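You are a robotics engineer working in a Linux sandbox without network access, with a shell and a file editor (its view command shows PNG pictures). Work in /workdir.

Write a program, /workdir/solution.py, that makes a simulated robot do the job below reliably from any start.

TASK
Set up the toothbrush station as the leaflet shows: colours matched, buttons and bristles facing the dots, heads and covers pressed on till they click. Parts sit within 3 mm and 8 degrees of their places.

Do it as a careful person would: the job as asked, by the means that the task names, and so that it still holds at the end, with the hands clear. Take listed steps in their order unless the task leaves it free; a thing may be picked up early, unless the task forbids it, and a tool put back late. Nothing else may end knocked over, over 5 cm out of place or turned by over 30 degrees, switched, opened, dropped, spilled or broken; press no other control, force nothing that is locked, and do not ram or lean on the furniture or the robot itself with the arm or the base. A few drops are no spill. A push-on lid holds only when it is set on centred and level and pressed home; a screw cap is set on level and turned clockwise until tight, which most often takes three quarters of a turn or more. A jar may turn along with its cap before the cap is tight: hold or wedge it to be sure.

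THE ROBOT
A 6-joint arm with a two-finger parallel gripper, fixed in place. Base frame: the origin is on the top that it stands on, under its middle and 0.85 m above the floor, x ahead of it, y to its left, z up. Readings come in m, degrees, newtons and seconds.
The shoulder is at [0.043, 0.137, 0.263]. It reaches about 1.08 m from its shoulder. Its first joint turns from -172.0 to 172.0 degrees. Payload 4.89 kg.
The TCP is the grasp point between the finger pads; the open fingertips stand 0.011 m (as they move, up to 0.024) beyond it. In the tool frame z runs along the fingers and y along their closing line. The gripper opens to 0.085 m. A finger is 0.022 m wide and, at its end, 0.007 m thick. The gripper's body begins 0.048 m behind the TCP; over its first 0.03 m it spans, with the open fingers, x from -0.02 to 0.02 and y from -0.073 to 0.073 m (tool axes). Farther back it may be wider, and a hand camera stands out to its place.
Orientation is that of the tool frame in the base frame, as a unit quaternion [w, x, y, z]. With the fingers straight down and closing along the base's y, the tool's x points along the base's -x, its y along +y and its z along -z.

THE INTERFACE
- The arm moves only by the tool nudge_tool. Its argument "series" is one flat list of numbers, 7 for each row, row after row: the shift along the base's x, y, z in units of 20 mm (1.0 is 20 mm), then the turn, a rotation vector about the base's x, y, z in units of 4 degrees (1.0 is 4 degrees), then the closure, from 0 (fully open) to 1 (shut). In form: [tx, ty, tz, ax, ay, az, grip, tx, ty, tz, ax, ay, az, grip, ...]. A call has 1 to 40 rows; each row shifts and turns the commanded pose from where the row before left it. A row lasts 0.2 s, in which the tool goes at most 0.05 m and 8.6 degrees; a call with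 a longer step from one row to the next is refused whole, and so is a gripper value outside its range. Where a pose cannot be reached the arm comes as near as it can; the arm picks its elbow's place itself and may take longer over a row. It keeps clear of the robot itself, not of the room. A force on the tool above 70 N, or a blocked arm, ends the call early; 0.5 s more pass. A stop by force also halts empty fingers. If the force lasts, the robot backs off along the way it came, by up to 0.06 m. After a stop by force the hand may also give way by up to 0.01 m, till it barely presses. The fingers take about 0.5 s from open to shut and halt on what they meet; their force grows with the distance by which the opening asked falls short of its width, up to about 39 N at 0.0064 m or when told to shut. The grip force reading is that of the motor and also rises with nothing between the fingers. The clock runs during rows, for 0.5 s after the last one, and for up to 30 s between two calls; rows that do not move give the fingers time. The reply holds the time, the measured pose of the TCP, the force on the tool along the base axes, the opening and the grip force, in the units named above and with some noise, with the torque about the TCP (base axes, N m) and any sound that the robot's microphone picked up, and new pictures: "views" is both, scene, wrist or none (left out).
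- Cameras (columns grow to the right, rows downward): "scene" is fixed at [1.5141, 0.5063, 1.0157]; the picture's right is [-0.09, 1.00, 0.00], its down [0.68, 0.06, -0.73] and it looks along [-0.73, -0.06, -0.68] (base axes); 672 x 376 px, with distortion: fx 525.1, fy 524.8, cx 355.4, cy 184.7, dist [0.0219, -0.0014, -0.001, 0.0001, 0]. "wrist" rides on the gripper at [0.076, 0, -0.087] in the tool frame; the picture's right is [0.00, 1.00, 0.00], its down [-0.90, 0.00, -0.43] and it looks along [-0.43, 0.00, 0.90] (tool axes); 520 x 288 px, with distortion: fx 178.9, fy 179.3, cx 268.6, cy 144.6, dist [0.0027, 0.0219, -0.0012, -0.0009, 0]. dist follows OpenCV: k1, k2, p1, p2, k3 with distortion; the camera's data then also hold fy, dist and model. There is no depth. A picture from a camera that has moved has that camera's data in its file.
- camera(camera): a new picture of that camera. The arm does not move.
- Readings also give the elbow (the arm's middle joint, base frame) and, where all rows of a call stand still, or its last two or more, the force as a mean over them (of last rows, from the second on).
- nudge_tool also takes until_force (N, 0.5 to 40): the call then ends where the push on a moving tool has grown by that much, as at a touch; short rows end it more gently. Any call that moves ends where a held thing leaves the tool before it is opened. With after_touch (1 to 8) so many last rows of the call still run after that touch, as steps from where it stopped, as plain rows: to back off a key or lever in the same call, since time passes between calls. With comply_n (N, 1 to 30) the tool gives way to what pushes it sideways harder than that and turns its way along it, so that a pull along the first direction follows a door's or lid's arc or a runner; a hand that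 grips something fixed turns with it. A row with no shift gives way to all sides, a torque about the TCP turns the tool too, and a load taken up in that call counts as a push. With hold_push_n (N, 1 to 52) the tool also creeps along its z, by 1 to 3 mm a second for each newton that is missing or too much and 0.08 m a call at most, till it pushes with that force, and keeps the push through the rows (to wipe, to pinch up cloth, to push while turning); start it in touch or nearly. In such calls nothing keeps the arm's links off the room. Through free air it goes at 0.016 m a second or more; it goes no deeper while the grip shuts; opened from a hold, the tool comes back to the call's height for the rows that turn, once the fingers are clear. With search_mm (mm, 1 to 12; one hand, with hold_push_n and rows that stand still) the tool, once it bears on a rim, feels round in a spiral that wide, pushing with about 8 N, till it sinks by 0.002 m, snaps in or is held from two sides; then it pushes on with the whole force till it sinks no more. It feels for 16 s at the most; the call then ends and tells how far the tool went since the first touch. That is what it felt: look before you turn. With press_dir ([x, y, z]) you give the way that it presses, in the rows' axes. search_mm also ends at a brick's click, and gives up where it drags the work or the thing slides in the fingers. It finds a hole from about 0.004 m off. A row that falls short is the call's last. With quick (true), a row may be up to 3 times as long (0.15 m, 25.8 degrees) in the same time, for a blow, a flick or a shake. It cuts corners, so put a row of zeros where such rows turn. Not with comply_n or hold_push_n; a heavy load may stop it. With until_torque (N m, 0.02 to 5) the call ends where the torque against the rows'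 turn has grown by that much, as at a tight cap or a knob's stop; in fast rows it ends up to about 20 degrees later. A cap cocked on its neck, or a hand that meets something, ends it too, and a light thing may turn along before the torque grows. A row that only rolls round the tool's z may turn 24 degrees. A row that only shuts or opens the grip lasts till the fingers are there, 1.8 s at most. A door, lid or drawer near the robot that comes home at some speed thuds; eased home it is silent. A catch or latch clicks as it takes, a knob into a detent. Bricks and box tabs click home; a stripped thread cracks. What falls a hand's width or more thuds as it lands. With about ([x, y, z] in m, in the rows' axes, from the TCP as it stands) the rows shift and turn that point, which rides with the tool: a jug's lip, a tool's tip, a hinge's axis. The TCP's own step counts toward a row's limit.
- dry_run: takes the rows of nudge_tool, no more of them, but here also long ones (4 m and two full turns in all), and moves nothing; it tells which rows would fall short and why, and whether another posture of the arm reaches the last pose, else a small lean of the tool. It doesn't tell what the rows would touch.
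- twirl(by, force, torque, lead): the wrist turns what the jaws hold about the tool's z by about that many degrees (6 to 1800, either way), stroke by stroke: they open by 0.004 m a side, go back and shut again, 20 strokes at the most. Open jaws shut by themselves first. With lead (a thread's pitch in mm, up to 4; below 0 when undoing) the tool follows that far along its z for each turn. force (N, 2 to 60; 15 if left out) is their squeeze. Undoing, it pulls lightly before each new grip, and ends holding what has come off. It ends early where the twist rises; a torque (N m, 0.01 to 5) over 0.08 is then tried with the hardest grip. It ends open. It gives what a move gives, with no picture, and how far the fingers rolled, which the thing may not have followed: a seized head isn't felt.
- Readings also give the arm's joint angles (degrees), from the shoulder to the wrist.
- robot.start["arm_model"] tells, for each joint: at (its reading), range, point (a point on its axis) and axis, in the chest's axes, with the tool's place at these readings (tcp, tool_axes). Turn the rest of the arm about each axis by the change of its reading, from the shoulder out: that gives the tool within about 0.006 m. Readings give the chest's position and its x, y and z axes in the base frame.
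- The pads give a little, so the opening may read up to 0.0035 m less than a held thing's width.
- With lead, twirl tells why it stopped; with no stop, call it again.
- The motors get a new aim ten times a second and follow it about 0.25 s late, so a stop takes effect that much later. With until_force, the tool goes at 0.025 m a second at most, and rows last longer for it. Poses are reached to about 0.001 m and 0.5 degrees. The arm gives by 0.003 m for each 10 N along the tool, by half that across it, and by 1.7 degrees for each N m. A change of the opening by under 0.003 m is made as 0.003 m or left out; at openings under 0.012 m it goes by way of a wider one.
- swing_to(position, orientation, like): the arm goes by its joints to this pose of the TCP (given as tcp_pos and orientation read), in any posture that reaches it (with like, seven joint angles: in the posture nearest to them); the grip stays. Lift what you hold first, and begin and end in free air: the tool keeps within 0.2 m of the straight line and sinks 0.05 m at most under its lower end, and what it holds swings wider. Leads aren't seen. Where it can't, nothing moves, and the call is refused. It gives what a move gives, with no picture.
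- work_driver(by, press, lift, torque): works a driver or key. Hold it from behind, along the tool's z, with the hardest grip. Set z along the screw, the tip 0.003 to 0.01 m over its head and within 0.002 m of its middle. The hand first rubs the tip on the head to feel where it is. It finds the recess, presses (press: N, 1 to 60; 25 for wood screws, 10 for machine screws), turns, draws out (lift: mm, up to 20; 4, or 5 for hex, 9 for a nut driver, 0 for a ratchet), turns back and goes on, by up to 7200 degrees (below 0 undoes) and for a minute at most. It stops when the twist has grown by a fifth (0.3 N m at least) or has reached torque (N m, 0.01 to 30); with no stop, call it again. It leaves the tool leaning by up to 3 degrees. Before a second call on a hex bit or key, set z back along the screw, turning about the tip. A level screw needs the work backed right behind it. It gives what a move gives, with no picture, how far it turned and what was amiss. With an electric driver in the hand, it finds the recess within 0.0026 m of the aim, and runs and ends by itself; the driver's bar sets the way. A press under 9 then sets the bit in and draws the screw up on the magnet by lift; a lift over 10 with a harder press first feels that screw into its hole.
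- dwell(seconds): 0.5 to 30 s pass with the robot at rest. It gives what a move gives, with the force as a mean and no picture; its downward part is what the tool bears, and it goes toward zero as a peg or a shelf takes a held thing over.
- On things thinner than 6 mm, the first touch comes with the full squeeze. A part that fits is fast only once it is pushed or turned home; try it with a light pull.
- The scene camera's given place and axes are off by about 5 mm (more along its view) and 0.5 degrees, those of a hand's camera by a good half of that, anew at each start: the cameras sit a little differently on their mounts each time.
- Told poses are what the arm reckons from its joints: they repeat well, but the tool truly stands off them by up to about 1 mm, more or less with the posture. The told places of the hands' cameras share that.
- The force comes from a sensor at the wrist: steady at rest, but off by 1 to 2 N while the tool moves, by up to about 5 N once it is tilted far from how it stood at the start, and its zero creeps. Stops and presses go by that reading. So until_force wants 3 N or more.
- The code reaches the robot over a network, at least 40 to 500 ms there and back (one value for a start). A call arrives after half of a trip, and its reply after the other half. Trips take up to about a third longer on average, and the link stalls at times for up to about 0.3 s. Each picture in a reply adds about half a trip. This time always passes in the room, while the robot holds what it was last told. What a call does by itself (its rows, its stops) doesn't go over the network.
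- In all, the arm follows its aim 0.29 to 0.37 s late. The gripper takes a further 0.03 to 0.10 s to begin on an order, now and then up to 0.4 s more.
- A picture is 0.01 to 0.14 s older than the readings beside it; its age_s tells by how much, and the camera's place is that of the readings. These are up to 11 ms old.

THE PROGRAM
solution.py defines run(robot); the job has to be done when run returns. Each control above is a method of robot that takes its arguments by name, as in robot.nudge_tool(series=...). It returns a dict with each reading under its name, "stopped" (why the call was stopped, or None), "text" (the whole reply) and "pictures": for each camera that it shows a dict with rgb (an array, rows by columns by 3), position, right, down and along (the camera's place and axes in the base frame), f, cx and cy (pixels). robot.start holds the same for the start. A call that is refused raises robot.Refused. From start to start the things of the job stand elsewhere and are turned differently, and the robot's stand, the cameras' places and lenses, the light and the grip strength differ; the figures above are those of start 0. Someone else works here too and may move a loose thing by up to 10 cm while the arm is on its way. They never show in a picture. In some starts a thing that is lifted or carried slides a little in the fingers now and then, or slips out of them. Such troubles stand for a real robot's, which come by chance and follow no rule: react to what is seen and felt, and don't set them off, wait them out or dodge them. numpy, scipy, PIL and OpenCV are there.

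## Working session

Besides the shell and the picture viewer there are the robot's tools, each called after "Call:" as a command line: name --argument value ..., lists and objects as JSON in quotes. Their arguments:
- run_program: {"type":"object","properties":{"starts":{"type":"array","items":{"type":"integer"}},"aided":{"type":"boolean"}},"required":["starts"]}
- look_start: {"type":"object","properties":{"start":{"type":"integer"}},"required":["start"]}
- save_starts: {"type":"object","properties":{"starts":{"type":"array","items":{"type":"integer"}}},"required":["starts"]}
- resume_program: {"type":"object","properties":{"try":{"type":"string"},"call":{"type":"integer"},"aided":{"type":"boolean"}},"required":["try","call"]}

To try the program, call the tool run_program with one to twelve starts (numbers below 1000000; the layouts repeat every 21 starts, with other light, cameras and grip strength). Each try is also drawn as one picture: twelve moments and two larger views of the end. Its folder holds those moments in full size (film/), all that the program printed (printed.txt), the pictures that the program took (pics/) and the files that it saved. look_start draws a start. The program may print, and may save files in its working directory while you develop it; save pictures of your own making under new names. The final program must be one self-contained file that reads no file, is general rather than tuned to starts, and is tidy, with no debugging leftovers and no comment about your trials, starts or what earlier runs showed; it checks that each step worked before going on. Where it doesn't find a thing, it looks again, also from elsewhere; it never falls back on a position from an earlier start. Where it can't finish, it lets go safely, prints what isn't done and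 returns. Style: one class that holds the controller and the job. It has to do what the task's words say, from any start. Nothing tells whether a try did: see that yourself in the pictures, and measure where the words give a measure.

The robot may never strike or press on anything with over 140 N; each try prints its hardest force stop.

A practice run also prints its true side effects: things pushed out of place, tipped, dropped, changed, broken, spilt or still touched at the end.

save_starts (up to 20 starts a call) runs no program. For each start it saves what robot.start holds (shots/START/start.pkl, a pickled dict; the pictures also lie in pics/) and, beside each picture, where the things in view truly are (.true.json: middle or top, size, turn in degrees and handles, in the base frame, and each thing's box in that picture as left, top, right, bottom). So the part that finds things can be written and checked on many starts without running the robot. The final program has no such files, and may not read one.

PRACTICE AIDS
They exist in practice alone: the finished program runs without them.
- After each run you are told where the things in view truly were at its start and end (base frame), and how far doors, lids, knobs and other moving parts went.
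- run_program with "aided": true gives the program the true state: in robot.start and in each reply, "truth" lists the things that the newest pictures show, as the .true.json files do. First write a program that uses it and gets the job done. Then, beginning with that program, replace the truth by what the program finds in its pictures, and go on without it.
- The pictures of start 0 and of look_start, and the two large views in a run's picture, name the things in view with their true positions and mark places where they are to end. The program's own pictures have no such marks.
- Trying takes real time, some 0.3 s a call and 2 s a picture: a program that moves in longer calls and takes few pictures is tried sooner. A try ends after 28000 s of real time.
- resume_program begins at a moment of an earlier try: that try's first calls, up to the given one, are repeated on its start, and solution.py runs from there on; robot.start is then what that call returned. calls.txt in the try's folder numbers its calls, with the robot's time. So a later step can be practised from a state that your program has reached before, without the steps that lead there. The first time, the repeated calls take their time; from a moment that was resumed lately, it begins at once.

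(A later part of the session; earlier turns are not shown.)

```bash
cd /workdir; cat src/00_head.py src/10_arm.py
```

```text
"""Sets up the toothbrush station as its leaflet shows."""
from itertools import chain, product
from types import SimpleNamespace

import cv2
import numpy as np
from scipy import ndimage
from scipy.spatial.transform import Rotation

UP = np.array([0.0, 0.0, 1.0])

# The robot's own foot, platform and post: middle, half sizes, is round.
STAND = [((0, 0, 0), (0.19, 0.19, 0.06), True), ((0.018, -0.045, 0), (0.143, 0.175, 0.105), False),
         ((-0.087, -0.165, 0.5), (0.045, 0.045, 0.5), True)]

# The most that the shoulder's and the elbow's angles may add up to before the forearm nears the platform.
FOLD = 203

# The dock and its deck plate, seen with the dots toward -y: wells and pins as (x, y, radius).
WELLS = {"blue handle": (-0.062, -0.0345, 0.014), "pink handle": (0.0, -0.0345, 0.014),
         "green handle": (0.062, -0.0345, 0.014), "cup": (-0.04, 0.0275, 0.026), "tube": (0.045, 0.0275, 0.015)}
PINS = [(-0.088, -0.004, 0.004), (0.088, -0.004, 0.004)]
COLOURS = ("blue", "pink", "green")
ROUND = ("cup", "ring", "cover")
PRESSED = ("head", "cover")
COVERS = ("first cover", "second cover", "third cover")
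ORDER = ("plate", "cup", "tube", *(f"{colour} {kind}" for kind in ("handle", "ring", "head") for colour in COLOURS), *COVERS)

# The stretch of worktop that is searched, from the middle of the leaflet's foot: left, front, right, back.
BENCH = (-0.45, -0.28, 0.54, 0.17)

# The leaflet's face from the middle of its foot, and the middle of the brown top view printed on it.
LEAFLET = np.eye(4)
LEAFLET[:3, :3] = Rotation.from_euler("x", 65, degrees=True).as_matrix()
LEAFLET_PANEL = (0.1045, 0.0425)

# Paints: hue (degrees) and least saturation in the plane of log R/G and log B/G, and the mix that shows their edges.
PAINTS = {"blue": (137, 0.8, (-0.6, -0.4, 1)), "pink": (29, 0.55, (0.8, -1, 0.2)), "green": (-147, 0.55, (-0.6, 1, -0.4)),
          "red": (-7, 0.7, (1, -0.5, -0.5)), "wood": (-68, 0.5, (0.7, 0.3, -1))}

# The room a thing takes: (from z, to z, half width, half depth or 0 if round, and x, y if off its middle).
# The rack is the tray of the handles, heads and rings; the other tray holds the rest.
BULK = {
    "dock": [(0, 0.034, 0.1, 0.0625)] + [(0.034, 0.047, r, 0, x, y) for x, y, r in PINS],
    "leaflet": [(0, 0.002, 0.21, 0.001)],
    "rack": [(0, 0.006, 0.11, 0.1)] + [(0, 0.012, 0.002, 0.1, x, 0) for x in (-0.108, 0.108)]
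            + [(0, 0.012, 0.11, 0.002, 0, y) for y in (-0.098, 0.098)]
            + [(0, 0.027, 0.018, 0, x, 0.06) for x in (-0.07, 0, 0.07)],
    "tray": [(0, 0.006, 0.15, 0.105), (0, 0.022, 0.019, 0, 0.108, -0.05)]
            + [(0, 0.012, 0.002, 0.105, x, 0) for x in (-0.148, 0.148)]
            + [(0, 0.012, 0.15, 0.002, 0, y) for y in (-0.103, 0.103)]
            + [(0, 0.018, 0.012, 0.06, x, -0.035) for x in (-0.122, 0.038)],
    "plate": [(0, 0.006, 0.1, 0.0625)],
    "cup": [(0, 0.04, 0.0265, 0), (0.04, 0.085, 0.0285, 0)],
    "tube": [(0, 0.055, 0.015, 0), (0.055, 0.09, 0.018, 0.011), (0.09, 0.125, 0.0215, 0.006)],
    "handle": [(0, 0.112, 0.0132, 0), (0.112, 0.139, 0.005, 0)],
    "ring": [(0, 0.008, 0.01, 0)],
    "head": [(0, 0.064, 0.007, 0)],
    "cover": [(0, 0.047, 0.013, 0)],
}

# Heights at which the plate may lie: on the worktop, on a tray, on that tray's battens, on the dock.
PLATE_RESTS = (0, 0.006, 0.018, 0.034)

# Where parts are held: (height, width there, turns about the part's axis, pitches from that axis).
ANY_TURN = range(0, 360, 15)
GRIPS = {
    "cup": [(0.066, 0.055, ANY_TURN, (0, 20, 35, 45, 55))],
    "tube": [(0.098, 0.014, (0, 180), (0, 15)), (0.066, (0.034, 0.024, 0.026), ANY_TURN, (35, 45, 55, 65))],
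    "handle": [(0.102, 0.0245, ANY_TURN, (0, 15, 45, 55))],
    "ring": [(0.011, 0.02, ANY_TURN, (0, 15)), (0.004, 0.02, ANY_TURN, (45,))],
    "head": [(0.015, 0.0136, ANY_TURN, (0, 15, 45, 55))],
    "cover": [(0.032, 0.026, ANY_TURN, (0, 15, 30, 45, 55, 65))],
}

# Other places (height, width) at which a lying part may be held, and how much wider the fingers open to get round a part.
SPARE_GRIPS = {"cup": [(0.018, 0.051), (0.043, 0.053)], "tube": [(0.014, 0.028), (0.04, 0.029)], "ring": [],
               "handle": [(height, 0.026) for height in (0.015, 0.037, 0.06, 0.082)],
               "head": [(0.007, 0.0136), (0.03, 0.01), (0.043, 0.007)], "cover": [(0.014, 0.026)]}
PLAYS = (0.014, 0.007)

# Seats: the part that carries it, its height there, how far above that it starts to engage and is surely caught,
# and the most pitch of the hand.
SEATS = {"plate": ("dock", 0.034, 0.013, 0.005, 0), "cup": ("dock", 0.014, 0.026, 0.012, 60),
         "tube": ("dock", 0.014, 0.026, 0.012, 70), "handle": ("dock", 0.014, 0.026, 0.012, 60),
         "ring": ("handle", 0.112, 0.028, 0.005, 20), "head": ("handle", 0.12, 0.02, 0.016, 20),
         "cover": ("handle", 0.1445, 0.04, 0.014, 20)}

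# How far a head that is only set on its shaft stands above its seat.
HEAD_TRAVEL = 0.01

# Sideways offsets tried in turn when a part comes down on the rim of its seat.
FEELERS = [r * np.array([np.cos(a), np.sin(a), 0]) for r, n in ((0.0013, 5), (0.0026, 9)) for a in np.arange(n) * 4 * np.pi / n]


class Setback(Exception):
    """A step did not work out."""


class Station:
    def __init__(self, robot):
        self.robot = robot
        self.poses, self.fixtures, self.sounds = {}, {}, []
        self.done, self.clicked, self.lost, self.decoys, self.faith, self.tried = [], set(), set(), [], {}, []
        self.held = self.grasp = self.in_hand = None
        self.calibrated, self.round = False, 0
        self.bench, self.mount, self.white, self.models = np.eye(4), np.eye(4), np.ones(3), {}
        self.read_arm()
        self.note(robot.start)
        self.aim, self.closure = self.tool, 0.0
        self.eye = np.linalg.inv(self.tool) @ self.view_of(robot.start["pictures"]["wrist"]).told

    @staticmethod
    def kind(name):
        return name.split()[-1]

    # ------------------------------------------------------------------ geometry

    @staticmethod
    def unit(v):
        v = np.asarray(v, float)
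        return v / np.maximum(np.linalg.norm(v, axis=-1, keepdims=True), 1e-12)

    @staticmethod
    def pose(position=(0, 0, 0), rotation=np.eye(3)):
        """A 4x4 pose from a position and a rotation matrix."""
        T = np.eye(4)
        T[:3, :3], T[:3, 3] = rotation, position
        return T

    @staticmethod
    def spin(axis, degrees):
        return Rotation.from_rotvec(np.asarray(axis, float) * np.radians(degrees)).as_matrix()

    @staticmethod
    def moved(T, shift):
        T = T.copy()
        T[..., :3, 3] += shift
        return T

    @staticmethod
    def apply(T, points):
        return np.asarray(points, float) @ T[:3, :3].T + T[:3, 3]

    @staticmethod
    def heading(T):
        return np.degrees(np.arctan2(T[1, 0], T[0, 0]))

    @staticmethod
    def bearing(v):
        return np.degrees(np.arctan2(v[1], v[0]))

    @staticmethod
    def tilt(T):
        return np.degrees(np.arccos(np.clip(T[2, 2], -1, 1)))

    @staticmethod
    def wrap(degrees):
        return (degrees + 180) % 360 - 180

    def upright(self, position, heading=0.0):
        return self.pose(position, self.spin(UP, heading))

    def hand(self, azimuth, lean=0.0, flip=False):
        """Tool rotation: fingers leaning toward the azimuth, camera behind them unless flipped."""
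        R = self.spin(UP, azimuth) @ self.spin([0, 1, 0], 180 - lean)
        return R @ self.spin(UP, 180) if flip else R

    @staticmethod
    def tip(gap):
        """How far the fingertips stand beyond the TCP at an opening."""
        return np.sqrt(0.0572 ** 2 - (gap / 2 - 0.0055) ** 2) - 0.0326

    # ---------------------------------------------------------------- kinematics

    def read_arm(self):
        model = self.robot.start["arm_model"]
        point, axis = np.array(model["point"]), np.array(model["axis"])
        across = lambda v: np.linalg.norm(v - axis[1] * (v @ axis[1]))
        self.hub = point[0] + np.round(self.robot.start["chest position"], 3)
        self.upper, self.fore = across(point[3] - point[1]), across(point[4] - point[3])
        self.side = (point[5] - point[0]) @ axis[1]
        self.neck = abs((point[6] - point[5]) @ axis[5])
        self.shank = (np.array(model["tcp"]) - point[5]) @ axis[6]
        self.limits = np.delete(np.array(model["range"]), 2, axis=0) + [3, -3]
        self.limits[[1, 2, 4]] = (-26, 120), (12, 158.3), (22, 135)
        self.fixtures["stand"] = [(self.pose(middle), np.array(half), is_round) for middle, half, is_round in STAND]

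    def solve(self, T):
        """Joint angles (elbow up) of a stack of tool poses; NaN where out of range or folded up too far."""
        z = T[..., :3, 2]
        wrist = T[..., :3, 3] - self.shank * z - self.hub
        with np.errstate(invalid="ignore"):
            pan = np.arctan2(wrist[..., 1], wrist[..., 0]) - np.arcsin(
                self.side / np.hypot(wrist[..., 0], wrist[..., 1]))
            out = np.stack([np.cos(pan), np.sin(pan), 0 * pan], -1)
            left = np.cross(UP, out)
            neck = self.unit(np.cross(z, left))
            end = wrist - self.neck * neck
            r, h = (end * out).sum(-1), end[..., 2]
            elbow = np.arccos((r * r + h * h - self.upper ** 2 - self.fore ** 2) / (2 * self.upper * self.fore))
            lift = np.arctan2(r, h) - np.arctan2(self.fore * np.sin(elbow), self.upper + self.fore * np.cos(elbow))
            pitch = np.arctan2(-neck[..., 2], (neck * out).sum(-1))
            roll = np.arctan2((T[..., :3, 1] * neck).sum(-1), -(T[..., :3, 0] * neck).sum(-1))
            q = np.degrees(np.stack([pan, lift, elbow, lift + elbow - pitch,
                                     np.arccos((z * left).sum(-1)), roll], -1))
            q[~((q >= self.limits[:, 0]) & (q <= self.limits[:, 1])).all(-1) | (q[..., 1] + q[..., 2] > FOLD)] = np.nan
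        return q

    def forward(self, q):
        """Tool poses of a stack of joint angles, and the balls that fill the arm's links."""
        pan, lift, elbow, bend, yaw, roll = np.radians(q).T[..., None]
        out = np.hstack([np.cos(pan), np.sin(pan), 0 * pan])
        left = np.cross(UP, out)
        ray = lambda angle: np.sin(angle) * out + np.cos(angle) * UP
        joint = self.hub + self.upper * ray(lift)
        end = joint + self.fore * ray(lift + elbow)
        neck = ray(lift + elbow - bend + np.pi / 2)
        z = np.cos(yaw) * left + np.sin(yaw) * np.cross(left, neck)
        x = -np.cos(roll) * neck - np.sin(roll) * np.cross(z, neck)
        wrist = end + self.side * left + self.neck * neck
        T = np.tile(np.eye(4), (len(q), 1, 1))
        T[:, :3] = np.stack([x, np.cross(z, x), z, wrist + self.shank * z], -1)
        links = [(self.hub + self.side * left, joint + self.side * left, 0.06, 8),
                 (joint + self.side * left, joint, 0.065, 3), (joint, end, 0.047, 10),
                 (end - 0.025 * left, end + self.side * left, 0.044, 5),
                 (end + self.side * left - 0.025 * neck, wrist, 0.044, 4)]
        balls = [np.linspace(a, b, n, axis=1) for a, b, _, n in links]
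        return T, np.concatenate(balls, 1), np.concatenate([[r] * n for _, _, r, n in links])

    # ----------------------------------------------------------------- clearance

    def hand_balls(self, gap):
        """Balls (x, y, z, radius in the tool frame) that fill the gripper and its camera."""
        y, z = gap / 2, self.tip(gap)
        hinge = np.array([0, y + 0.024, z - 0.051, 0.012])
        crank = np.array([0, 0.056 + 0.07 * gap, -0.066 - 0.26 * gap, 0.012])
        finger = [[x, y + 0.0035, z - d, 0.0037] for x in (-0.0078, 0, 0.0078) for d in (0.0035, 0.012, 0.021, 0.03)]
        finger += [[0, y + 0.0075, z - d, 0.0068] for d in (0.012, 0.022, 0.032)]
        finger += [[x, y + 0.011, z - 0.046, 0.0115] for x in (-0.007, 0.007)]
        finger += [[x, y / 2 + 0.011, z / 2 - 0.06, 0.0105] for x in (-0.01, 0.01)]
        finger += list(np.linspace(hinge, crank, 4)) + [[0, 0.012, -0.072, 0.024], [0, 0.03, -0.088, 0.02]]
        body = [[0, 0, -d, 0.042] for d in (0.115, 0.145, 0.175, 0.205, 0.235, 0.265)]
        body += [[0.083, 0, -0.102, 0.026], [0.05, 0, -0.115, 0.016], [-0.043, 0, -0.105, 0.028]]
        return np.vstack([finger, np.array(finger) * [1, -1, 1, 1], body])

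    def solids(self, skip=()):
        """What the hand must miss: (pose, half sizes, is round) of the fixtures and of the known parts."""
        found = [solid for name, group in self.fixtures.items() if name not in skip for solid in group]
        for name, T in self.poses.items():
            if name not in skip and name != self.held and name not in self.lost:
                found += [(T @ self.pose([*(at or (0, 0)), (low + high) / 2]), np.array([x, y or x, (high - low) / 2]), not y)
                          for low, high, x, y, *at in BULK[self.kind(name)]]
        return found

    def distance(self, points, skip=()):
        """Distance from points to the nearest solid or the worktop."""
        flat = points.reshape(-1, 3)
        x, y, z = flat.T.copy()
        best = z.copy()
        for T, half, is_round in self.solids(skip):
            reach = np.abs(T[:3, :3]) @ half + 0.11
            near = np.flatnonzero((np.abs(x - T[0, 3]) < reach[0]) & (np.abs(y - T[1, 3]) < reach[1]) & (z < T[2, 3] + reach[2]))
            if not len(near):
                continue
            d = np.abs(T[:3, :3].T @ (flat[near] - T[:3, 3]).T)
            d = np.array([np.hypot(d[0], d[1]), d[2]]) - half[1:, None] if is_round else d - half[:, None]
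            outside = np.sqrt((np.maximum(d, 0) ** 2).sum(0))
            best[near] = np.minimum(best[near], outside + np.minimum(d.max(0), 0))
        return best.reshape(points.shape[:-1])

    def clearance(self, q, gap, skip=(), load=None):
        """Free space round each ball of the hand, a load and the arm, at each set of joint angles."""
        balls = self.hand_balls(gap) if load is None else np.vstack([self.hand_balls(gap), load])
        good = ~np.isnan(q).any(1)
        T, links, radii = self.forward(q[good])
        points = np.einsum("nij,kj->nki", T[:, :3, :3], balls[:, :3]) + T[:, None, :3, 3]
        free = np.full((len(q), len(balls) + len(radii)), -1.0)
        free[good] = self.distance(np.concatenate([points, links], 1), skip) - np.r_[balls[:, 3], radii + 0.008]
        shoulder = np.linalg.norm(points - links[:, :1], axis=2) - balls[:, 3] - 0.08
        free[good, :len(balls)] = np.minimum(free[good, :len(balls)], shoulder)
        return free

    def load(self):
        """Balls that fill the held part, in the tool frame."""
        if self.held is None:
            return None
        balls = []
        for low, high, x, y in BULK[self.kind(self.held)]:
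            r = max(min(x, y or x, (high - low) / 2), 0.006)
            span = lambda a, b: np.linspace(a + r, b - r, max(1, int(np.ceil((b - a) / (1.6 * r)))))
            places = [(i, j) for i in span(-x, x) for j in span(-y, y)] if y else [(0, 0)]
            balls += [[i, j, k, r if y else x] for i, j in places for k in span(low, high)]
        balls = np.array(balls)
        return np.c_[self.apply(self.in_hand, balls[:, :3]), balls[:, 3]]

    # -------------------------------------------------------------------- motion

    def note(self, reply):
        self.reading = reply
        w, x, y, z = reply["orientation"]
        self.tool = self.pose(reply["tcp_pos"], Rotation.from_quat([x, y, z, w]).as_matrix())
        self.gap = reply["finger_gap"]
        self.sounds += [line for line in reply["text"].splitlines() if line.startswith("heard")]
        return reply

    def follow(self, path, **options):
        """Command a list of tool poses, one row each; returns why the arm stopped early, or None."""
        path = [T for a, b in zip([self.aim] + path, path) for T in self.segment(a, b, 0.045, 8.2)]
        for first in range(0, len(path), 40):
            rows = []
            for T in path[first:first + 40]:
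                turn = Rotation.from_matrix(T[:3, :3] @ self.aim[:3, :3].T).as_rotvec(degrees=True)
                rows += [*((T[:3, 3] - self.aim[:3, 3]) / 0.02), *(turn / 4), self.closure]
                self.aim = T
            reply = self.note(self.robot.nudge_tool(series=[round(float(v), 5) for v in rows], **options))
            stopped = reply["stopped"] or ("out of reach" if "out of reach" in reply["text"] else None)
            if stopped or "hold_push_n" in options:
                self.aim = self.pose(self.tool[:3, 3], self.aim[:3, :3] if self.angle_to(self.aim) < 2 else self.tool[:3, :3])
                return stopped
        return None

    def angle_to(self, T):
        return Rotation.from_matrix(T[:3, :3] @ self.tool[:3, :3].T).magnitude() * 180 / np.pi

    def segment(self, start, goal, step, degrees=6):
        """Poses along a straight line, at most a step apart."""
        turn = Rotation.from_matrix(goal[:3, :3] @ start[:3, :3].T).as_rotvec()
        shift = goal[:3, 3] - start[:3, 3]
        n = max(1, int(np.ceil(max(np.linalg.norm(shift) / step, np.degrees(np.linalg.norm(turn)) / degrees) - 1e-6)))
        return [self.pose(start[:3, 3] + shift * k / n, Rotation.from_rotvec(turn * k / n).as_matrix() @ start[:3, :3])
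                for k in range(1, n + 1)]

    def glide(self, goal, step=0.015, rest=0, **options):
        """Go straight to a pose and rest there for some rows."""
        return self.follow(self.segment(self.aim, goal, step) + [goal] * rest, **options)

    def shift(self, by, step=0.015, rest=0, **options):
        return self.glide(self.moved(self.aim, by), step, rest, **options)

    def settle(self, goal, out=UP):
        """Come to rest exactly on a nearby pose: the arm follows a short last step best."""
        for _ in range(2):
            self.follow(self.segment(self.aim, self.moved(goal, 0.005 * out), 0.01) + [goal] * 5)
            self.aim = self.tool
            if np.linalg.norm(self.tool[:3, 3] - goal[:3, 3]) < 0.0005 and self.angle_to(goal) < 0.5:
                break

    def set_gap(self, gap):
        self.closure = float(np.clip(1 - gap / 0.085, 0, 1))
        self.follow([self.aim] * 2)

    def joints(self):
        return np.delete(np.array(self.reading["joint angles"], float), 2)

    def sweep(self, a, b, step=0.03, degrees=7.5):
        """Joint angles from a to b, so close that the tool makes at most one step between them."""
        T = self.forward(np.linspace(a, b, 13))[0]
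        turns = Rotation.from_matrix(T[1:, :3, :3] @ T[:-1, :3, :3].transpose(0, 2, 1)).magnitude()
        pace = max(np.linalg.norm(np.diff(T[:, :3, 3], axis=0), axis=1).max() / step,
                   np.degrees(turns.max()) / degrees, np.abs(b - a).max() / 12 / 9)
        return np.linspace(a, b, int(np.ceil(12 * pace)) + 1)

    def route(self, goal):
        """Joint angles of the corners of a clear way to a tool pose, or None."""
        here, there, load = self.joints(), self.solve(goal[None])[0], self.load()
        if np.isnan(there).any():
            return None
        room = lambda q: self.clearance(q, self.gap, load=load).min(1)
        ends = room(np.array([here, there]))

        def clear(a, b):
            q = self.sweep(a, b, 0.012, 4)
            tool = self.forward(q)[0][:, :3, 3]
            need = np.full(len(q), 0.018)
            for T, start in zip((self.tool, goal), ends):
                need = np.minimum(need, start - 0.002 + 0.15 * np.linalg.norm(tool - T[:3, 3], axis=1))
            return (room(q) >= need).all()

        def escapes(q, T):
            inward = self.unit((self.hub - T[:3, 3]) * [1, 1, 0])
            front = -self.bench[:3, 1]
            shifts = [UP * h + side for h in (0.03, 0.07, 0.12, 0.18, 0.25)
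                      for side in (0, inward * h * 0.4, inward * h * 0.9, front * h * 0.5)]
            ways = self.solve(np.array([self.moved(T, s) for s in shifts + [-T[:3, 2] * d for d in (0.05, 0.12)]]))
            return [q] + [w for w in ways if not np.isnan(w).any() and abs(w[5] - q[5]) < 60 and clear(q, w)]

        if clear(here, there):
            return [here, there]
        ways = [[here, a, b, there] for a, b in product(escapes(here, self.tool), escapes(there, goal))]
        corners = self.forward(np.concatenate(ways))[0][:, :3, 3].reshape(-1, 4, 3)
        shortest = np.argsort(np.linalg.norm(np.diff(corners, axis=1), axis=2).sum(1))[:150]
        return next((ways[k] for k in shortest if clear(*ways[k][1:3])), None) or self.detour(here, there, clear)

    def detour(self, here, there, clear):
        """A winding way between two sets of joint angles, found by growing a tree of clear steps from each."""
        chance, trees = np.random.default_rng(len(self.tried)), ([[here]], [[there]])
        low, high = np.clip([np.minimum(here, there) - 45, np.maximum(here, there) + 45], *self.limits.T)
        nearest = lambda tree, q: min(tree, key=lambda way: np.linalg.norm((way[-1] - q) * [4, 4, 3, 2, 2, 1]))
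        for k in range(1200):
            tree, other, target = trees[k % 2], trees[1 - k % 2], chance.uniform(low, high)
            way = nearest(tree, target)
            step = way[-1] + (target - way[-1]) * chance.choice([0.05, 0.15, 0.4])
            if step[1] + step[2] < FOLD and clear(way[-1], step):
                tree.append(way + [step])
                rest = nearest(other, step)
                if clear(step, rest[-1]):
                    left, way = (tree[-1] + rest[::-1])[::-1 if k % 2 else 1], [here]
                    while len(left) > 1:
                        left = left[next((i for i in range(len(left) - 1, 1, -1) if clear(left[0], left[i])), 1):]
                        way.append(left[0])
                    return way
        return None

    def travel(self, goal, rest=2):
        """Go to a tool pose by a clear way; False if there is none."""
        way = self.route(goal)
        if way is None:
            return False
        path = []
        for a, b in zip(way, way[1:]):
            if np.abs(b - a).max() > 0.01:
                leg = list(self.forward(self.sweep(a, b))[0][1:])
                path += leg + leg[-1:]
        stopped = self.follow(path[:-1] + [goal] * (1 + rest))
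        if stopped:
            raise Setback("the arm was stopped on its way: " + stopped)
        return True
```

```bash
cd /workdir; cat src/20_look.py src/30_vision.py
```

```text
    # ------------------------------------------------------------------ pictures

    def snap(self):
        """A picture of the hand's camera, with what the hand was doing."""
        picture = self.robot.camera(camera="wrist")["pictures"]["wrist"]
        return self.view_of(picture)

    def view_of(self, picture):
        told = self.pose(picture["position"], Rotation.from_matrix(
            np.array([picture["right"], picture["down"], picture["along"]]).T).as_matrix())
        return SimpleNamespace(rgb=picture["rgb"], told=told, tool=self.tool, gap=self.gap, load=self.load(), maps={},
                               focal=np.array([picture["f"], picture["fy"]]), dist=picture["dist"],
                               centre=np.array([picture["cx"], picture["cy"]]))

    def look(self, target, count=2, spot=(0.02, 0, 0.06), skip=(), seen=(), leans=(0, 15, 30, 45, 60), prefer=None):
        """Pictures of a point from clear places on different sides; spot is where it lies in the tool frame."""
        eye = self.eye
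        hands = np.array([self.hand(self.heading(self.bench) + azimuth, lean, flip) for azimuth in range(0, 360, 15)
                          for lean in leans for flip in (False, True) if lean or not flip])
        scales = np.repeat([1, 1.25, 1.6, 2.1], len(hands))
        T = np.array([self.pose(target - R @ (eye[:3, 3] + k * (spot - eye[:3, 3])), R)
                      for R, k in zip(np.tile(hands, (4, 1, 1)), scales)])
        q = self.solve(T)
        eyes = (T @ eye)[:, :3, 3]
        sight = self.distance(np.linspace(target, eyes, 16, axis=1)[:, 1:], skip).min(1)
        usable = (self.clearance(q, self.gap, load=self.load()).min(1) > 0.014) & (eyes[:, 2] > target[2] + 0.03)
        rays = self.unit(eyes - target)
        base = 2 * (scales - 1) + (1 + T[:, 2, 2]) + 3 * (sight < 0.004) + (0 if prefer is None else prefer(rays))
        views = []
        while len(views) < count and usable.any():
            cost = base + np.abs(q - self.joints()).max(1) / 150
            for view in [*seen, *views]:
                apart = np.degrees(np.arccos(np.clip(rays @ self.unit(view.told[:3, 3] - target), -1, 1)))
                cost = cost + np.clip(42 - apart, 0, None) / 12
            best = np.argmin(np.where(usable, cost, np.inf))
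            usable[best] = False
            if self.travel(T[best], rest=4):
                views.append(self.snap())
        return views

    def balance(self, view):
        """Take the worktop, the brightest wide thing in view, for white."""
        light = self.linear(view.rgb).reshape(-1, 3)[view.rgb.max(2).ravel() < 250]
        light = light[light.sum(1) > np.percentile(light.sum(1), 80)]
        self.white = np.median(light / light[:, 1:2], axis=0)

    @staticmethod
    def linear(rgb):
        return (rgb.astype(np.float32) / 255) ** 2.2

    def project(self, view, points):
        """Pixels of points; far outside the picture for what the camera cannot see."""
        eye = view.told @ self.mount
        local = (points - eye[:3, 3]) @ eye[:3, :3]
        depth = np.maximum(local[..., 2], 1e-3)
        x, y = np.clip(local[..., 0] / depth, -3, 3), np.clip(local[..., 1] / depth, -3, 3)
        k1, k2, p1, p2, k3 = view.dist
        r = x * x + y * y
        gain = 1 + r * (k1 + r * (k2 + r * k3))
        pixels = np.stack([x * gain + 2 * p1 * x * y + p2 * (r + 2 * x * x),
                           y * gain + p1 * (r + 2 * y * y) + 2 * p2 * x * y], -1) * view.focal + view.centre
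        return np.where(local[..., 2:] > 0.02, pixels, -1e3)

    @staticmethod
    def sample(image, pixels, outside=0.0):
        grid = pixels.astype(np.float32).reshape(-1, pixels.shape[-2], 2)
        values = cv2.remap(image, grid, None, cv2.INTER_LINEAR, borderValue=outside)
        return values.reshape(pixels.shape[:-1] + image.shape[2:])

    def layer(self, view, key):
        """A map worked out from a picture, kept for further use."""
        if key not in view.maps:
            what, _, paint = key.partition(" ")
            view.maps[key] = np.float32(getattr(self, what + "_map")(view, paint))
        return view.maps[key]

    def light_map(self, view, blur):
        light = self.linear(view.rgb) / self.white
        return cv2.GaussianBlur(light / np.percentile(light[..., 1], 85), (0, 0), float(blur))

    def free_map(self, view, what):
        """Where the hand, or its load, leaves the view free."""
        free = np.ones(view.rgb.shape[:2], np.float32)
        balls = self.hand_balls(view.gap) if what == "hand" else view.load
        if balls is not None:
            centres = self.apply(view.tool, balls[:, :3])
            eye = view.told @ self.mount
            depths = (centres - eye[:3, 3]) @ eye[:3, 2]
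            for pixel, depth, radius in zip(self.project(view, centres), depths, balls[:, 3]):
                if depth > 0.04 and radius < 0.04:
                    cv2.circle(free, tuple(int(v) for v in pixel), int(view.focal[0] * (radius + 0.003) / depth + 2), 0, -1)
        return free

    def match_map(self, view, paint):
        """How much each pixel looks like a paint, from 0 to 1."""
        if paint == "cover":
            return cv2.morphologyEx(self.layer(view, "match clear"), cv2.MORPH_OPEN, np.ones((5, 5)))
        light = self.layer(view, "light 1.3" if paint == "clear" else "light 0.6") + 0.012
        a, b = np.log(light[..., 0] / light[..., 1]), np.log(light[..., 2] / light[..., 1])
        ramp = lambda value, low, high: np.clip((value - low) / (high - low), 0, 1)
        if paint == "dark":
            return ramp(-light[..., 1], -0.42, -0.26) * ramp(-np.hypot(a, b), -0.8, -0.5)
        if paint == "shade":
            return ramp(np.log(light[..., 1]), -3.5, 0.3)
        if paint == "pale":
            return ramp(light[..., 1], 0.15, 0.35) * ramp(-np.hypot(a - 0.02, b + 0.03), -0.2, -0.1)
        if paint == "clear":
            plausible = ramp(b, -0.08, 0.0) * ramp(-b, -0.36, -0.26) * ramp(a, -0.42, -0.3) * ramp(light[..., 1], 0.22, 0.34)
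            unclipped = ramp(-cv2.GaussianBlur(np.float32(view.rgb[..., 0]), (0, 0), 1.3), -252, -248)
            return ramp(-a - 0.7 * b, 0.0, 0.11) * ramp(-a, 0.02, 0.08) * plausible * unclipped
        hue, least, _ = PAINTS[paint]
        off = np.abs(self.wrap(np.degrees(np.arctan2(b, a)) - hue))
        return ramp(np.hypot(a, b), 0.6 * least, 1.3 * least) * ramp(-off, -26, -16)

    def edge_map(self, view, paint):
        """A map that drops at the border of a paint."""
        tone = cv2.GaussianBlur(self.layer(view, "light 0.1") ** (1 / 2.2), (0, 0), 0.6)
        if paint.startswith("not "):
            return -self.layer(view, "edge " + paint[4:])
        if paint == "clear":
            return np.dstack([self.layer(view, "match clear"), 2.2 * np.log(tone[..., 1] + 0.02)])
        if paint in PAINTS:
            return tone @ np.float32(PAINTS[paint][2])
        return tone.mean(2) * (-1 if paint == "dark" else 1)

    # -------------------------------------------------------------- part outlines

    def lathe(self, rows, place=np.eye(4), box=None):
        """Edges of a turned or box-like shape. A row is (z, radius or half sizes, paint of the face that follows)."""
        corners = [np.r_[np.broadcast_to(size, 2), z] for z, size, _ in rows]
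        profile, paints, sharp = [], [], []
        for a, b, (_, _, paint) in zip(corners, corners[1:], rows):
            n = int(np.ceil(max(abs(b[2] - a[2]) / 0.003, 1)))
            profile += list(np.linspace(a, b, n, endpoint=False))
            paints += [paint] * n
            sharp += [True] + [False] * (n - 1)
        profile, paints = np.array(profile + corners[-1:]), np.array(paints)
        if box:
            u, v = (np.linspace(-1, 1, n, endpoint=False) for n in box)
            loop = np.vstack([np.c_[u, -u ** 0], np.c_[v ** 0, v], np.c_[-u, u ** 0], np.c_[-v ** 0, -v]])
        else:
            angles = np.linspace(0, 2 * np.pi, 40, endpoint=False)
            loop = np.c_[np.cos(angles), np.sin(angles)]
        here = self.apply(place, profile[:, None] * np.c_[loop, np.ones(len(loop))])
        ahead = np.roll(here, -1, 1)
        centre = (here[:-1] + here[1:] + ahead[:-1] + ahead[1:]) / 4
        normal = self.unit(np.cross(ahead[:-1] - here[1:], ahead[1:] - here[:-1]))
        paint = np.repeat(paints[:, None], len(loop), 1)
        faces = (centre, normal, paint)
        lengthwise = [(here[:-1] + here[1:]) / 2, here[1:] - here[:-1],
                      *(np.stack([f, np.roll(f, 1, 1)], 2) for f in faces)]
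        round_it = [part[sharp[1:]] for part in [(here + ahead)[1:-1] / 2, (ahead - here)[1:-1],
                                                 *(np.stack([f[:-1], f[1:]], 2) for f in faces)]]
        edges = [np.concatenate([a.reshape(-1, *a.shape[2:]), b.reshape(-1, *b.shape[2:])])
                 for a, b in zip(lengthwise, round_it)]
        return edges, (np.linalg.inv(place), profile, bool(box))

    def shapes(self, name):
        """The painted shapes of a part. No edge is taken from a face painted '' or from beside one painted 'mute'."""
        kind, colour = self.kind(name), name.split()[0]
        at = lambda x, y, z=0.0: self.pose([x, y, z])
        facing = lambda y, z, lean=0.0: self.pose([0, y, z], self.spin([1, 0, 0], 90 - lean))
        slab = lambda half, z, paint, side: [(0, 0, "mute"), (0, half, side), (z, half, paint), (z, 0, "")]
        label = lambda half, paint: [(0, half, ""), (0.0001, half, paint), (0.0001, 0, "")]
        bore = lambda r, z, depth, paint, wall: [(z, r + 0.003, paint), (z, r, wall), (z - depth, r, "")]
        if kind == "dock":
            return [self.lathe(slab((0.0998, 0.0623), 0.034, "dark", "mute"), box=(30, 20))] + [
                self.lathe(bore(r, 0.034, 0.002, "bright", ""), at(x, y)) for x, y, r in WELLS.values()]
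        if kind == "plate":
            return [self.lathe(slab((0.1, 0.0625), 0.006, "wood", "mute"), box=(30, 20))] + [
                self.lathe(bore(r, 0.006, 0.003, "wood", "mute"), at(x, y)) for x, y, r in WELLS.values()]
        if kind in ("rack", "tray"):
            return [self.lathe(slab(BULK[kind][0][2:], 0.011, "dark", "dark"), box=(30, 24))]
        if kind == "leaflet":
            return [self.lathe(slab((0.056, 0.035), 0.0002, "wood", ""), LEAFLET @ at(*LEAFLET_PANEL), box=(16, 10))]
        if kind == "cup":
            return [self.lathe([(0, 0, "any"), (0, 0.0245, "any"), (0.0858, 0.0285, "bright"), (0.0858, 0.0255, ""),
                                (0.004, 0.0215, ""), (0.004, 0, "")])]
        if kind == "tube":
            return [self.lathe([(0, 0, ""), (0, 0.0138, "mute"), (0.016, 0.0138, "red"), (0.0285, 0.0138, "any"),
                                (0.05, (0.0159, 0.0132), "any"), (0.08, (0.0184, 0.0097), "any"),
                                (0.1, (0.02, 0.0053), "any"), (0.125, (0.0215, 0.0004), "any"), (0.125, 0, "")]),
                    self.lathe(label((0.012, 0.018), "red"), facing(-0.0114, 0.0655, 6.8), box=(8, 12))]
        if kind == "handle":
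            return [self.lathe([(0, 0, ""), (0, 0.012, ""), (0.003, 0.0132, "mute"), (0.028, 0.0133, colour),
                                (0.076, 0.0131, colour), (0.095, 0.0124, colour), (0.1122, 0.0104, colour),
                                (0.1122, 0.0059, ""), (0.121, 0.0059, ""), (0.121, 0.0017, ""), (0.14, 0.0017, ""),
                                (0.14, 0, "")]),
                    self.lathe(label((0.0056, 0.0225), "not " + colour), facing(-0.0111, 0.068), box=(4, 14))]
        if kind == "ring":
            return [self.lathe([(0, 0.008, colour), (0, 0.01, ""), (0.008, 0.01, colour), (0.008, 0.0063, ""),
                                (0, 0.0063, colour), (0, 0.008, "")])]
        if kind == "head":
            return [self.lathe([(0, 0, ""), (0, 0.0068, ""), (0.0035, 0.0068, colour), (0.0162, 0.0068, "any"),
                                (0.02, 0.0068, "any"), (0.038, 0.0035, "any"), (0.049, 0.0034, ""), (0.052, 0.0034, ""),
                                (0.052, 0, "")]),
                    self.lathe(slab(0.0063, 0.005, "", ""), facing(0.0037, 0.0576)),
                    self.lathe([(0, 0, ""), (0, 0.0056, colour), (0.0058, 0.0056, colour), (0.0058, 0, "")],
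                               facing(-0.0013, 0.0576))]
        return [self.lathe([(0, 0, "clear"), (0, 0.0125, "clear"), (0.042, 0.0129, "clear"), (0.045, 0.0117, "clear"),
                            (0.047, 0.009, "clear"), (0.047, 0, "")])]

    def model(self, name):
        if name not in self.models:
            edges, bodies = zip(*self.shapes(name))
            self.models[name] = [np.concatenate(parts) for parts in zip(*edges)], bodies
        return self.models[name]

    def inside(self, name, points):
        """Which points, in the part's frame, lie within its round shapes."""
        hit = np.zeros(points.shape[:-1], bool)
        for inverse, profile, is_box in [] if name in ("dock", "plate") else self.model(name)[1]:
            if is_box:
                continue
            p = self.apply(inverse, points)
            top = np.argmax(profile[:, 2]) + 1
            within = lambda wall, margin: sum((p[..., k] / np.maximum(
                np.interp(p[..., 2], wall[:, 2], wall[:, k], 0, 0) + margin, 1e-6)) ** 2 for k in (0, 1)) < 1
            hollow = within(profile[:top - 1:-1], 0.0003) if self.kind(name) in ("ring", "cup") else False
            hit |= within(profile[:top], -0.0004) & ~np.array(hollow)
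        return hit

    def outline(self, name, T, view):
        """The borders of a part's paints that a picture should show: points, pixels, outward directions, paints."""
        points, tangents, centres, normals, paints = self.model(name)[0]
        eye = (view.told @ self.mount)[:3, 3]
        local_eye = self.apply(np.linalg.inv(T), eye)
        front = np.einsum("nkj,nj->nk", normals, local_eye - points) > 0
        shown = np.where(front, paints, "")
        rank = (shown != "") * 1 + ((shown != "") & (shown != "any"))
        keep = np.flatnonzero((shown[:, 0] != shown[:, 1]) & (shown != "mute").all(1))
        side = rank[keep].argmax(1)
        points, tangents, paints = points[keep], self.unit(tangents[keep]), shown[keep, side]
        inward = self.unit(centres[keep, side] - points)
        rays = points[:, None] + self.unit(local_eye - points)[:, None] * np.geomspace(0.0015, 0.09, 16)[:, None]
        hidden = self.inside(name, rays).any(1)
        hidden |= (self.distance(self.apply(T, rays[:, ::2]), (name, "rack", "tray", "clutter")) < -0.0015).any(1)
        pixels, along, within = (self.project(view, self.apply(T, points + d)) for d in (0, 2e-4 * tangents, 2e-4 * inward))
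        outward = self.unit((along - pixels)[:, ::-1] * [1, -1])
        outward *= np.sign(((pixels - within) * outward).sum(1))[:, None]
        points = self.apply(T, points)
        in_tool = self.apply(np.linalg.inv(view.tool), points)
        free = (np.abs(in_tool[:, 1]) < view.gap / 2 + 0.001) & (in_tool[:, 2] > -0.025) & (name == self.held)
        if len(points):
            free |= self.sample(self.layer(view, "free hand"), pixels) > 0.99
            free &= (self.sample(self.layer(view, "free load"), pixels) > 0.99) | (name == self.held)
        use = free & ~hidden & (pixels > 5).all(1) & (pixels < np.array(view.rgb.shape[1::-1]) - 6).all(1)
        use &= np.linalg.norm(along - pixels, axis=1) > 0.25 * 2e-4 * view.focal[0] / np.linalg.norm(points - eye, axis=1)
        return points[use], pixels[use], outward[use], paints[use]

    # -------------------------------------------------------------------- fitting

    def find_edges(self, view, pixels, outward, paints, reach):
        """How far out (pixels) each border really lies, and how far that can be trusted."""
        steps = np.arange(-reach - 1, reach + 1.01, 0.5)
        grid = pixels[:, None] + steps[:, None] * outward[:, None]
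        sideways = outward[:, None, ::-1] * [1, -1]
        offsets, trust = np.zeros(len(pixels)), np.zeros(len(pixels))
        for paint in set(paints):
            these = paints == paint
            image = self.layer(view, "edge " + paint)
            values = sum(self.sample(image, grid[these] + k * sideways[these]) for k in (-1, 0, 1)) / 3
            drop = values[:, :-2] - values[:, 2:]
            if paint == "any":
                drop = np.abs(drop)
            elif paint == "clear":
                drop = np.maximum(drop[..., 0] + 0.02, 0) * (0.03 + np.minimum(np.abs(drop[..., 1]), 0.15))
            best = np.clip((drop * np.exp(-0.5 * (steps[1:-1] / (reach + 0.5)) ** 2)).argmax(1), 1, drop.shape[1] - 2)
            before, peak, after = (drop[np.arange(len(best)), best + k] for k in (-1, 0, 1))
            fine = np.clip((before - after) / np.minimum(2 * (before + after - 2 * peak), -1e-9), -1, 1)
            offsets[these] = steps[best + 1] + 0.5 * fine
            floor = {"clear": 0.003, "bright": 0.008}.get(paint, 0.015)
            trust[these] = np.clip(peak / max(0.6 * np.median(peak), floor), 0, 1) ** 2 * (0.4 if paint == "any" else 1)
        return offsets, trust

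    def fit(self, parts, views, reach=0.005, calibrate=False):
        """Fit outlines to pictures. parts: name -> (pose, axes, leeway along and about these axes).

        Gives each name its pose, the share of its outline that was found, and the number of outline points."""
        names = list(parts)
        poses = {name: parts[name][0].copy() for name in names}
        leeway = np.concatenate([np.array(parts[name][2]) * np.repeat([1, np.pi / 180], 3) for name in names]
                                + [[0.004] * 3 + [0.007] * 3] * calibrate)
        total, shares = np.zeros(len(leeway)), {}
        for narrow in (1, 1, 0.7, 0.5, 0.35, 0.25, 0.2, 0.15):
            rows, offsets, weights, scales = [], [], [], []
            for k, name in enumerate(names):
                axes, found = parts[name][1], []
                pivot = self.middle(name, poses[name])
                for view in views:
                    points, pixels, outward, paints = self.outline(name, poses[name], view)
                    if len(points) < 4:
                        continue
                    eye = view.told @ self.mount
                    pull = np.stack([((self.project(view, points + d) - pixels) * outward).sum(1)
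                                     for d in 1e-5 * np.eye(3)], 1) / 1e-5
                    span = np.round(2 * max(narrow * reach * np.median(np.linalg.norm(pull, axis=1)), 2)) / 2
                    offset, trust = self.find_edges(view, pixels, outward, paints, span)
                    row = np.zeros((len(points), len(leeway)))
                    row[:, 6 * k:6 * k + 6] = np.hstack([pull @ axes, np.cross(points - pivot, pull) @ axes])
                    if calibrate:
                        row[:, -6:] = -np.hstack([pull @ eye[:3, :3], np.cross(points - eye[:3, 3], pull) @ eye[:3, :3]])
                    rows.append(row * leeway)
                    offsets.append(offset)
                    weights.append(trust * min(1, 60 / len(points)))
                    scales.append(np.full(len(points), 0.3 * span))
                    found.append((np.abs(offset) < 1.1) & (trust > 0.2))
                count = sum(map(len, found))
                shares[name] = (np.concatenate(found).mean() if count >= 20 else 0.0), count
            if not rows:
                break
            rows, offsets, weights, scales = map(np.concatenate, (rows, offsets, weights, scales))
            step = np.zeros(len(leeway))
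            for k in range(6):
                weight = weights / (1 + ((offsets - rows @ step) / (scales * max(1, 4 - 1.5 * k))) ** 2)
                step = np.linalg.solve(rows.T @ (rows * weight[:, None]) + np.eye(len(step)),
                                       rows.T @ (offsets * weight) - total)
            total += step
            step = (step * leeway).reshape(-1, 6)
            for name, move in zip(names, step):
                axes, pivot = parts[name][1], self.middle(name, poses[name])
                turn = Rotation.from_rotvec(axes @ move[3:]).as_matrix()
                poses[name] = self.pose(pivot + axes @ move[:3] - turn @ pivot, turn) @ poses[name]
            if calibrate:
                self.mount = self.mount @ self.pose(step[-1, :3], Rotation.from_rotvec(step[-1, 3:]).as_matrix())
        return {name: SimpleNamespace(pose=poses[name], share=shares[name][0], count=shares[name][1]) for name in names}

    def middle(self, name, T):
        return self.apply(T, [0, 0, max(row[1] for row in BULK[self.kind(name)]) / 2])

    def refine(self, name, T, views, leeway, axes=np.eye(3), reach=0.005):
        return self.fit({name: (T, axes, leeway)}, views, reach)[name]
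```

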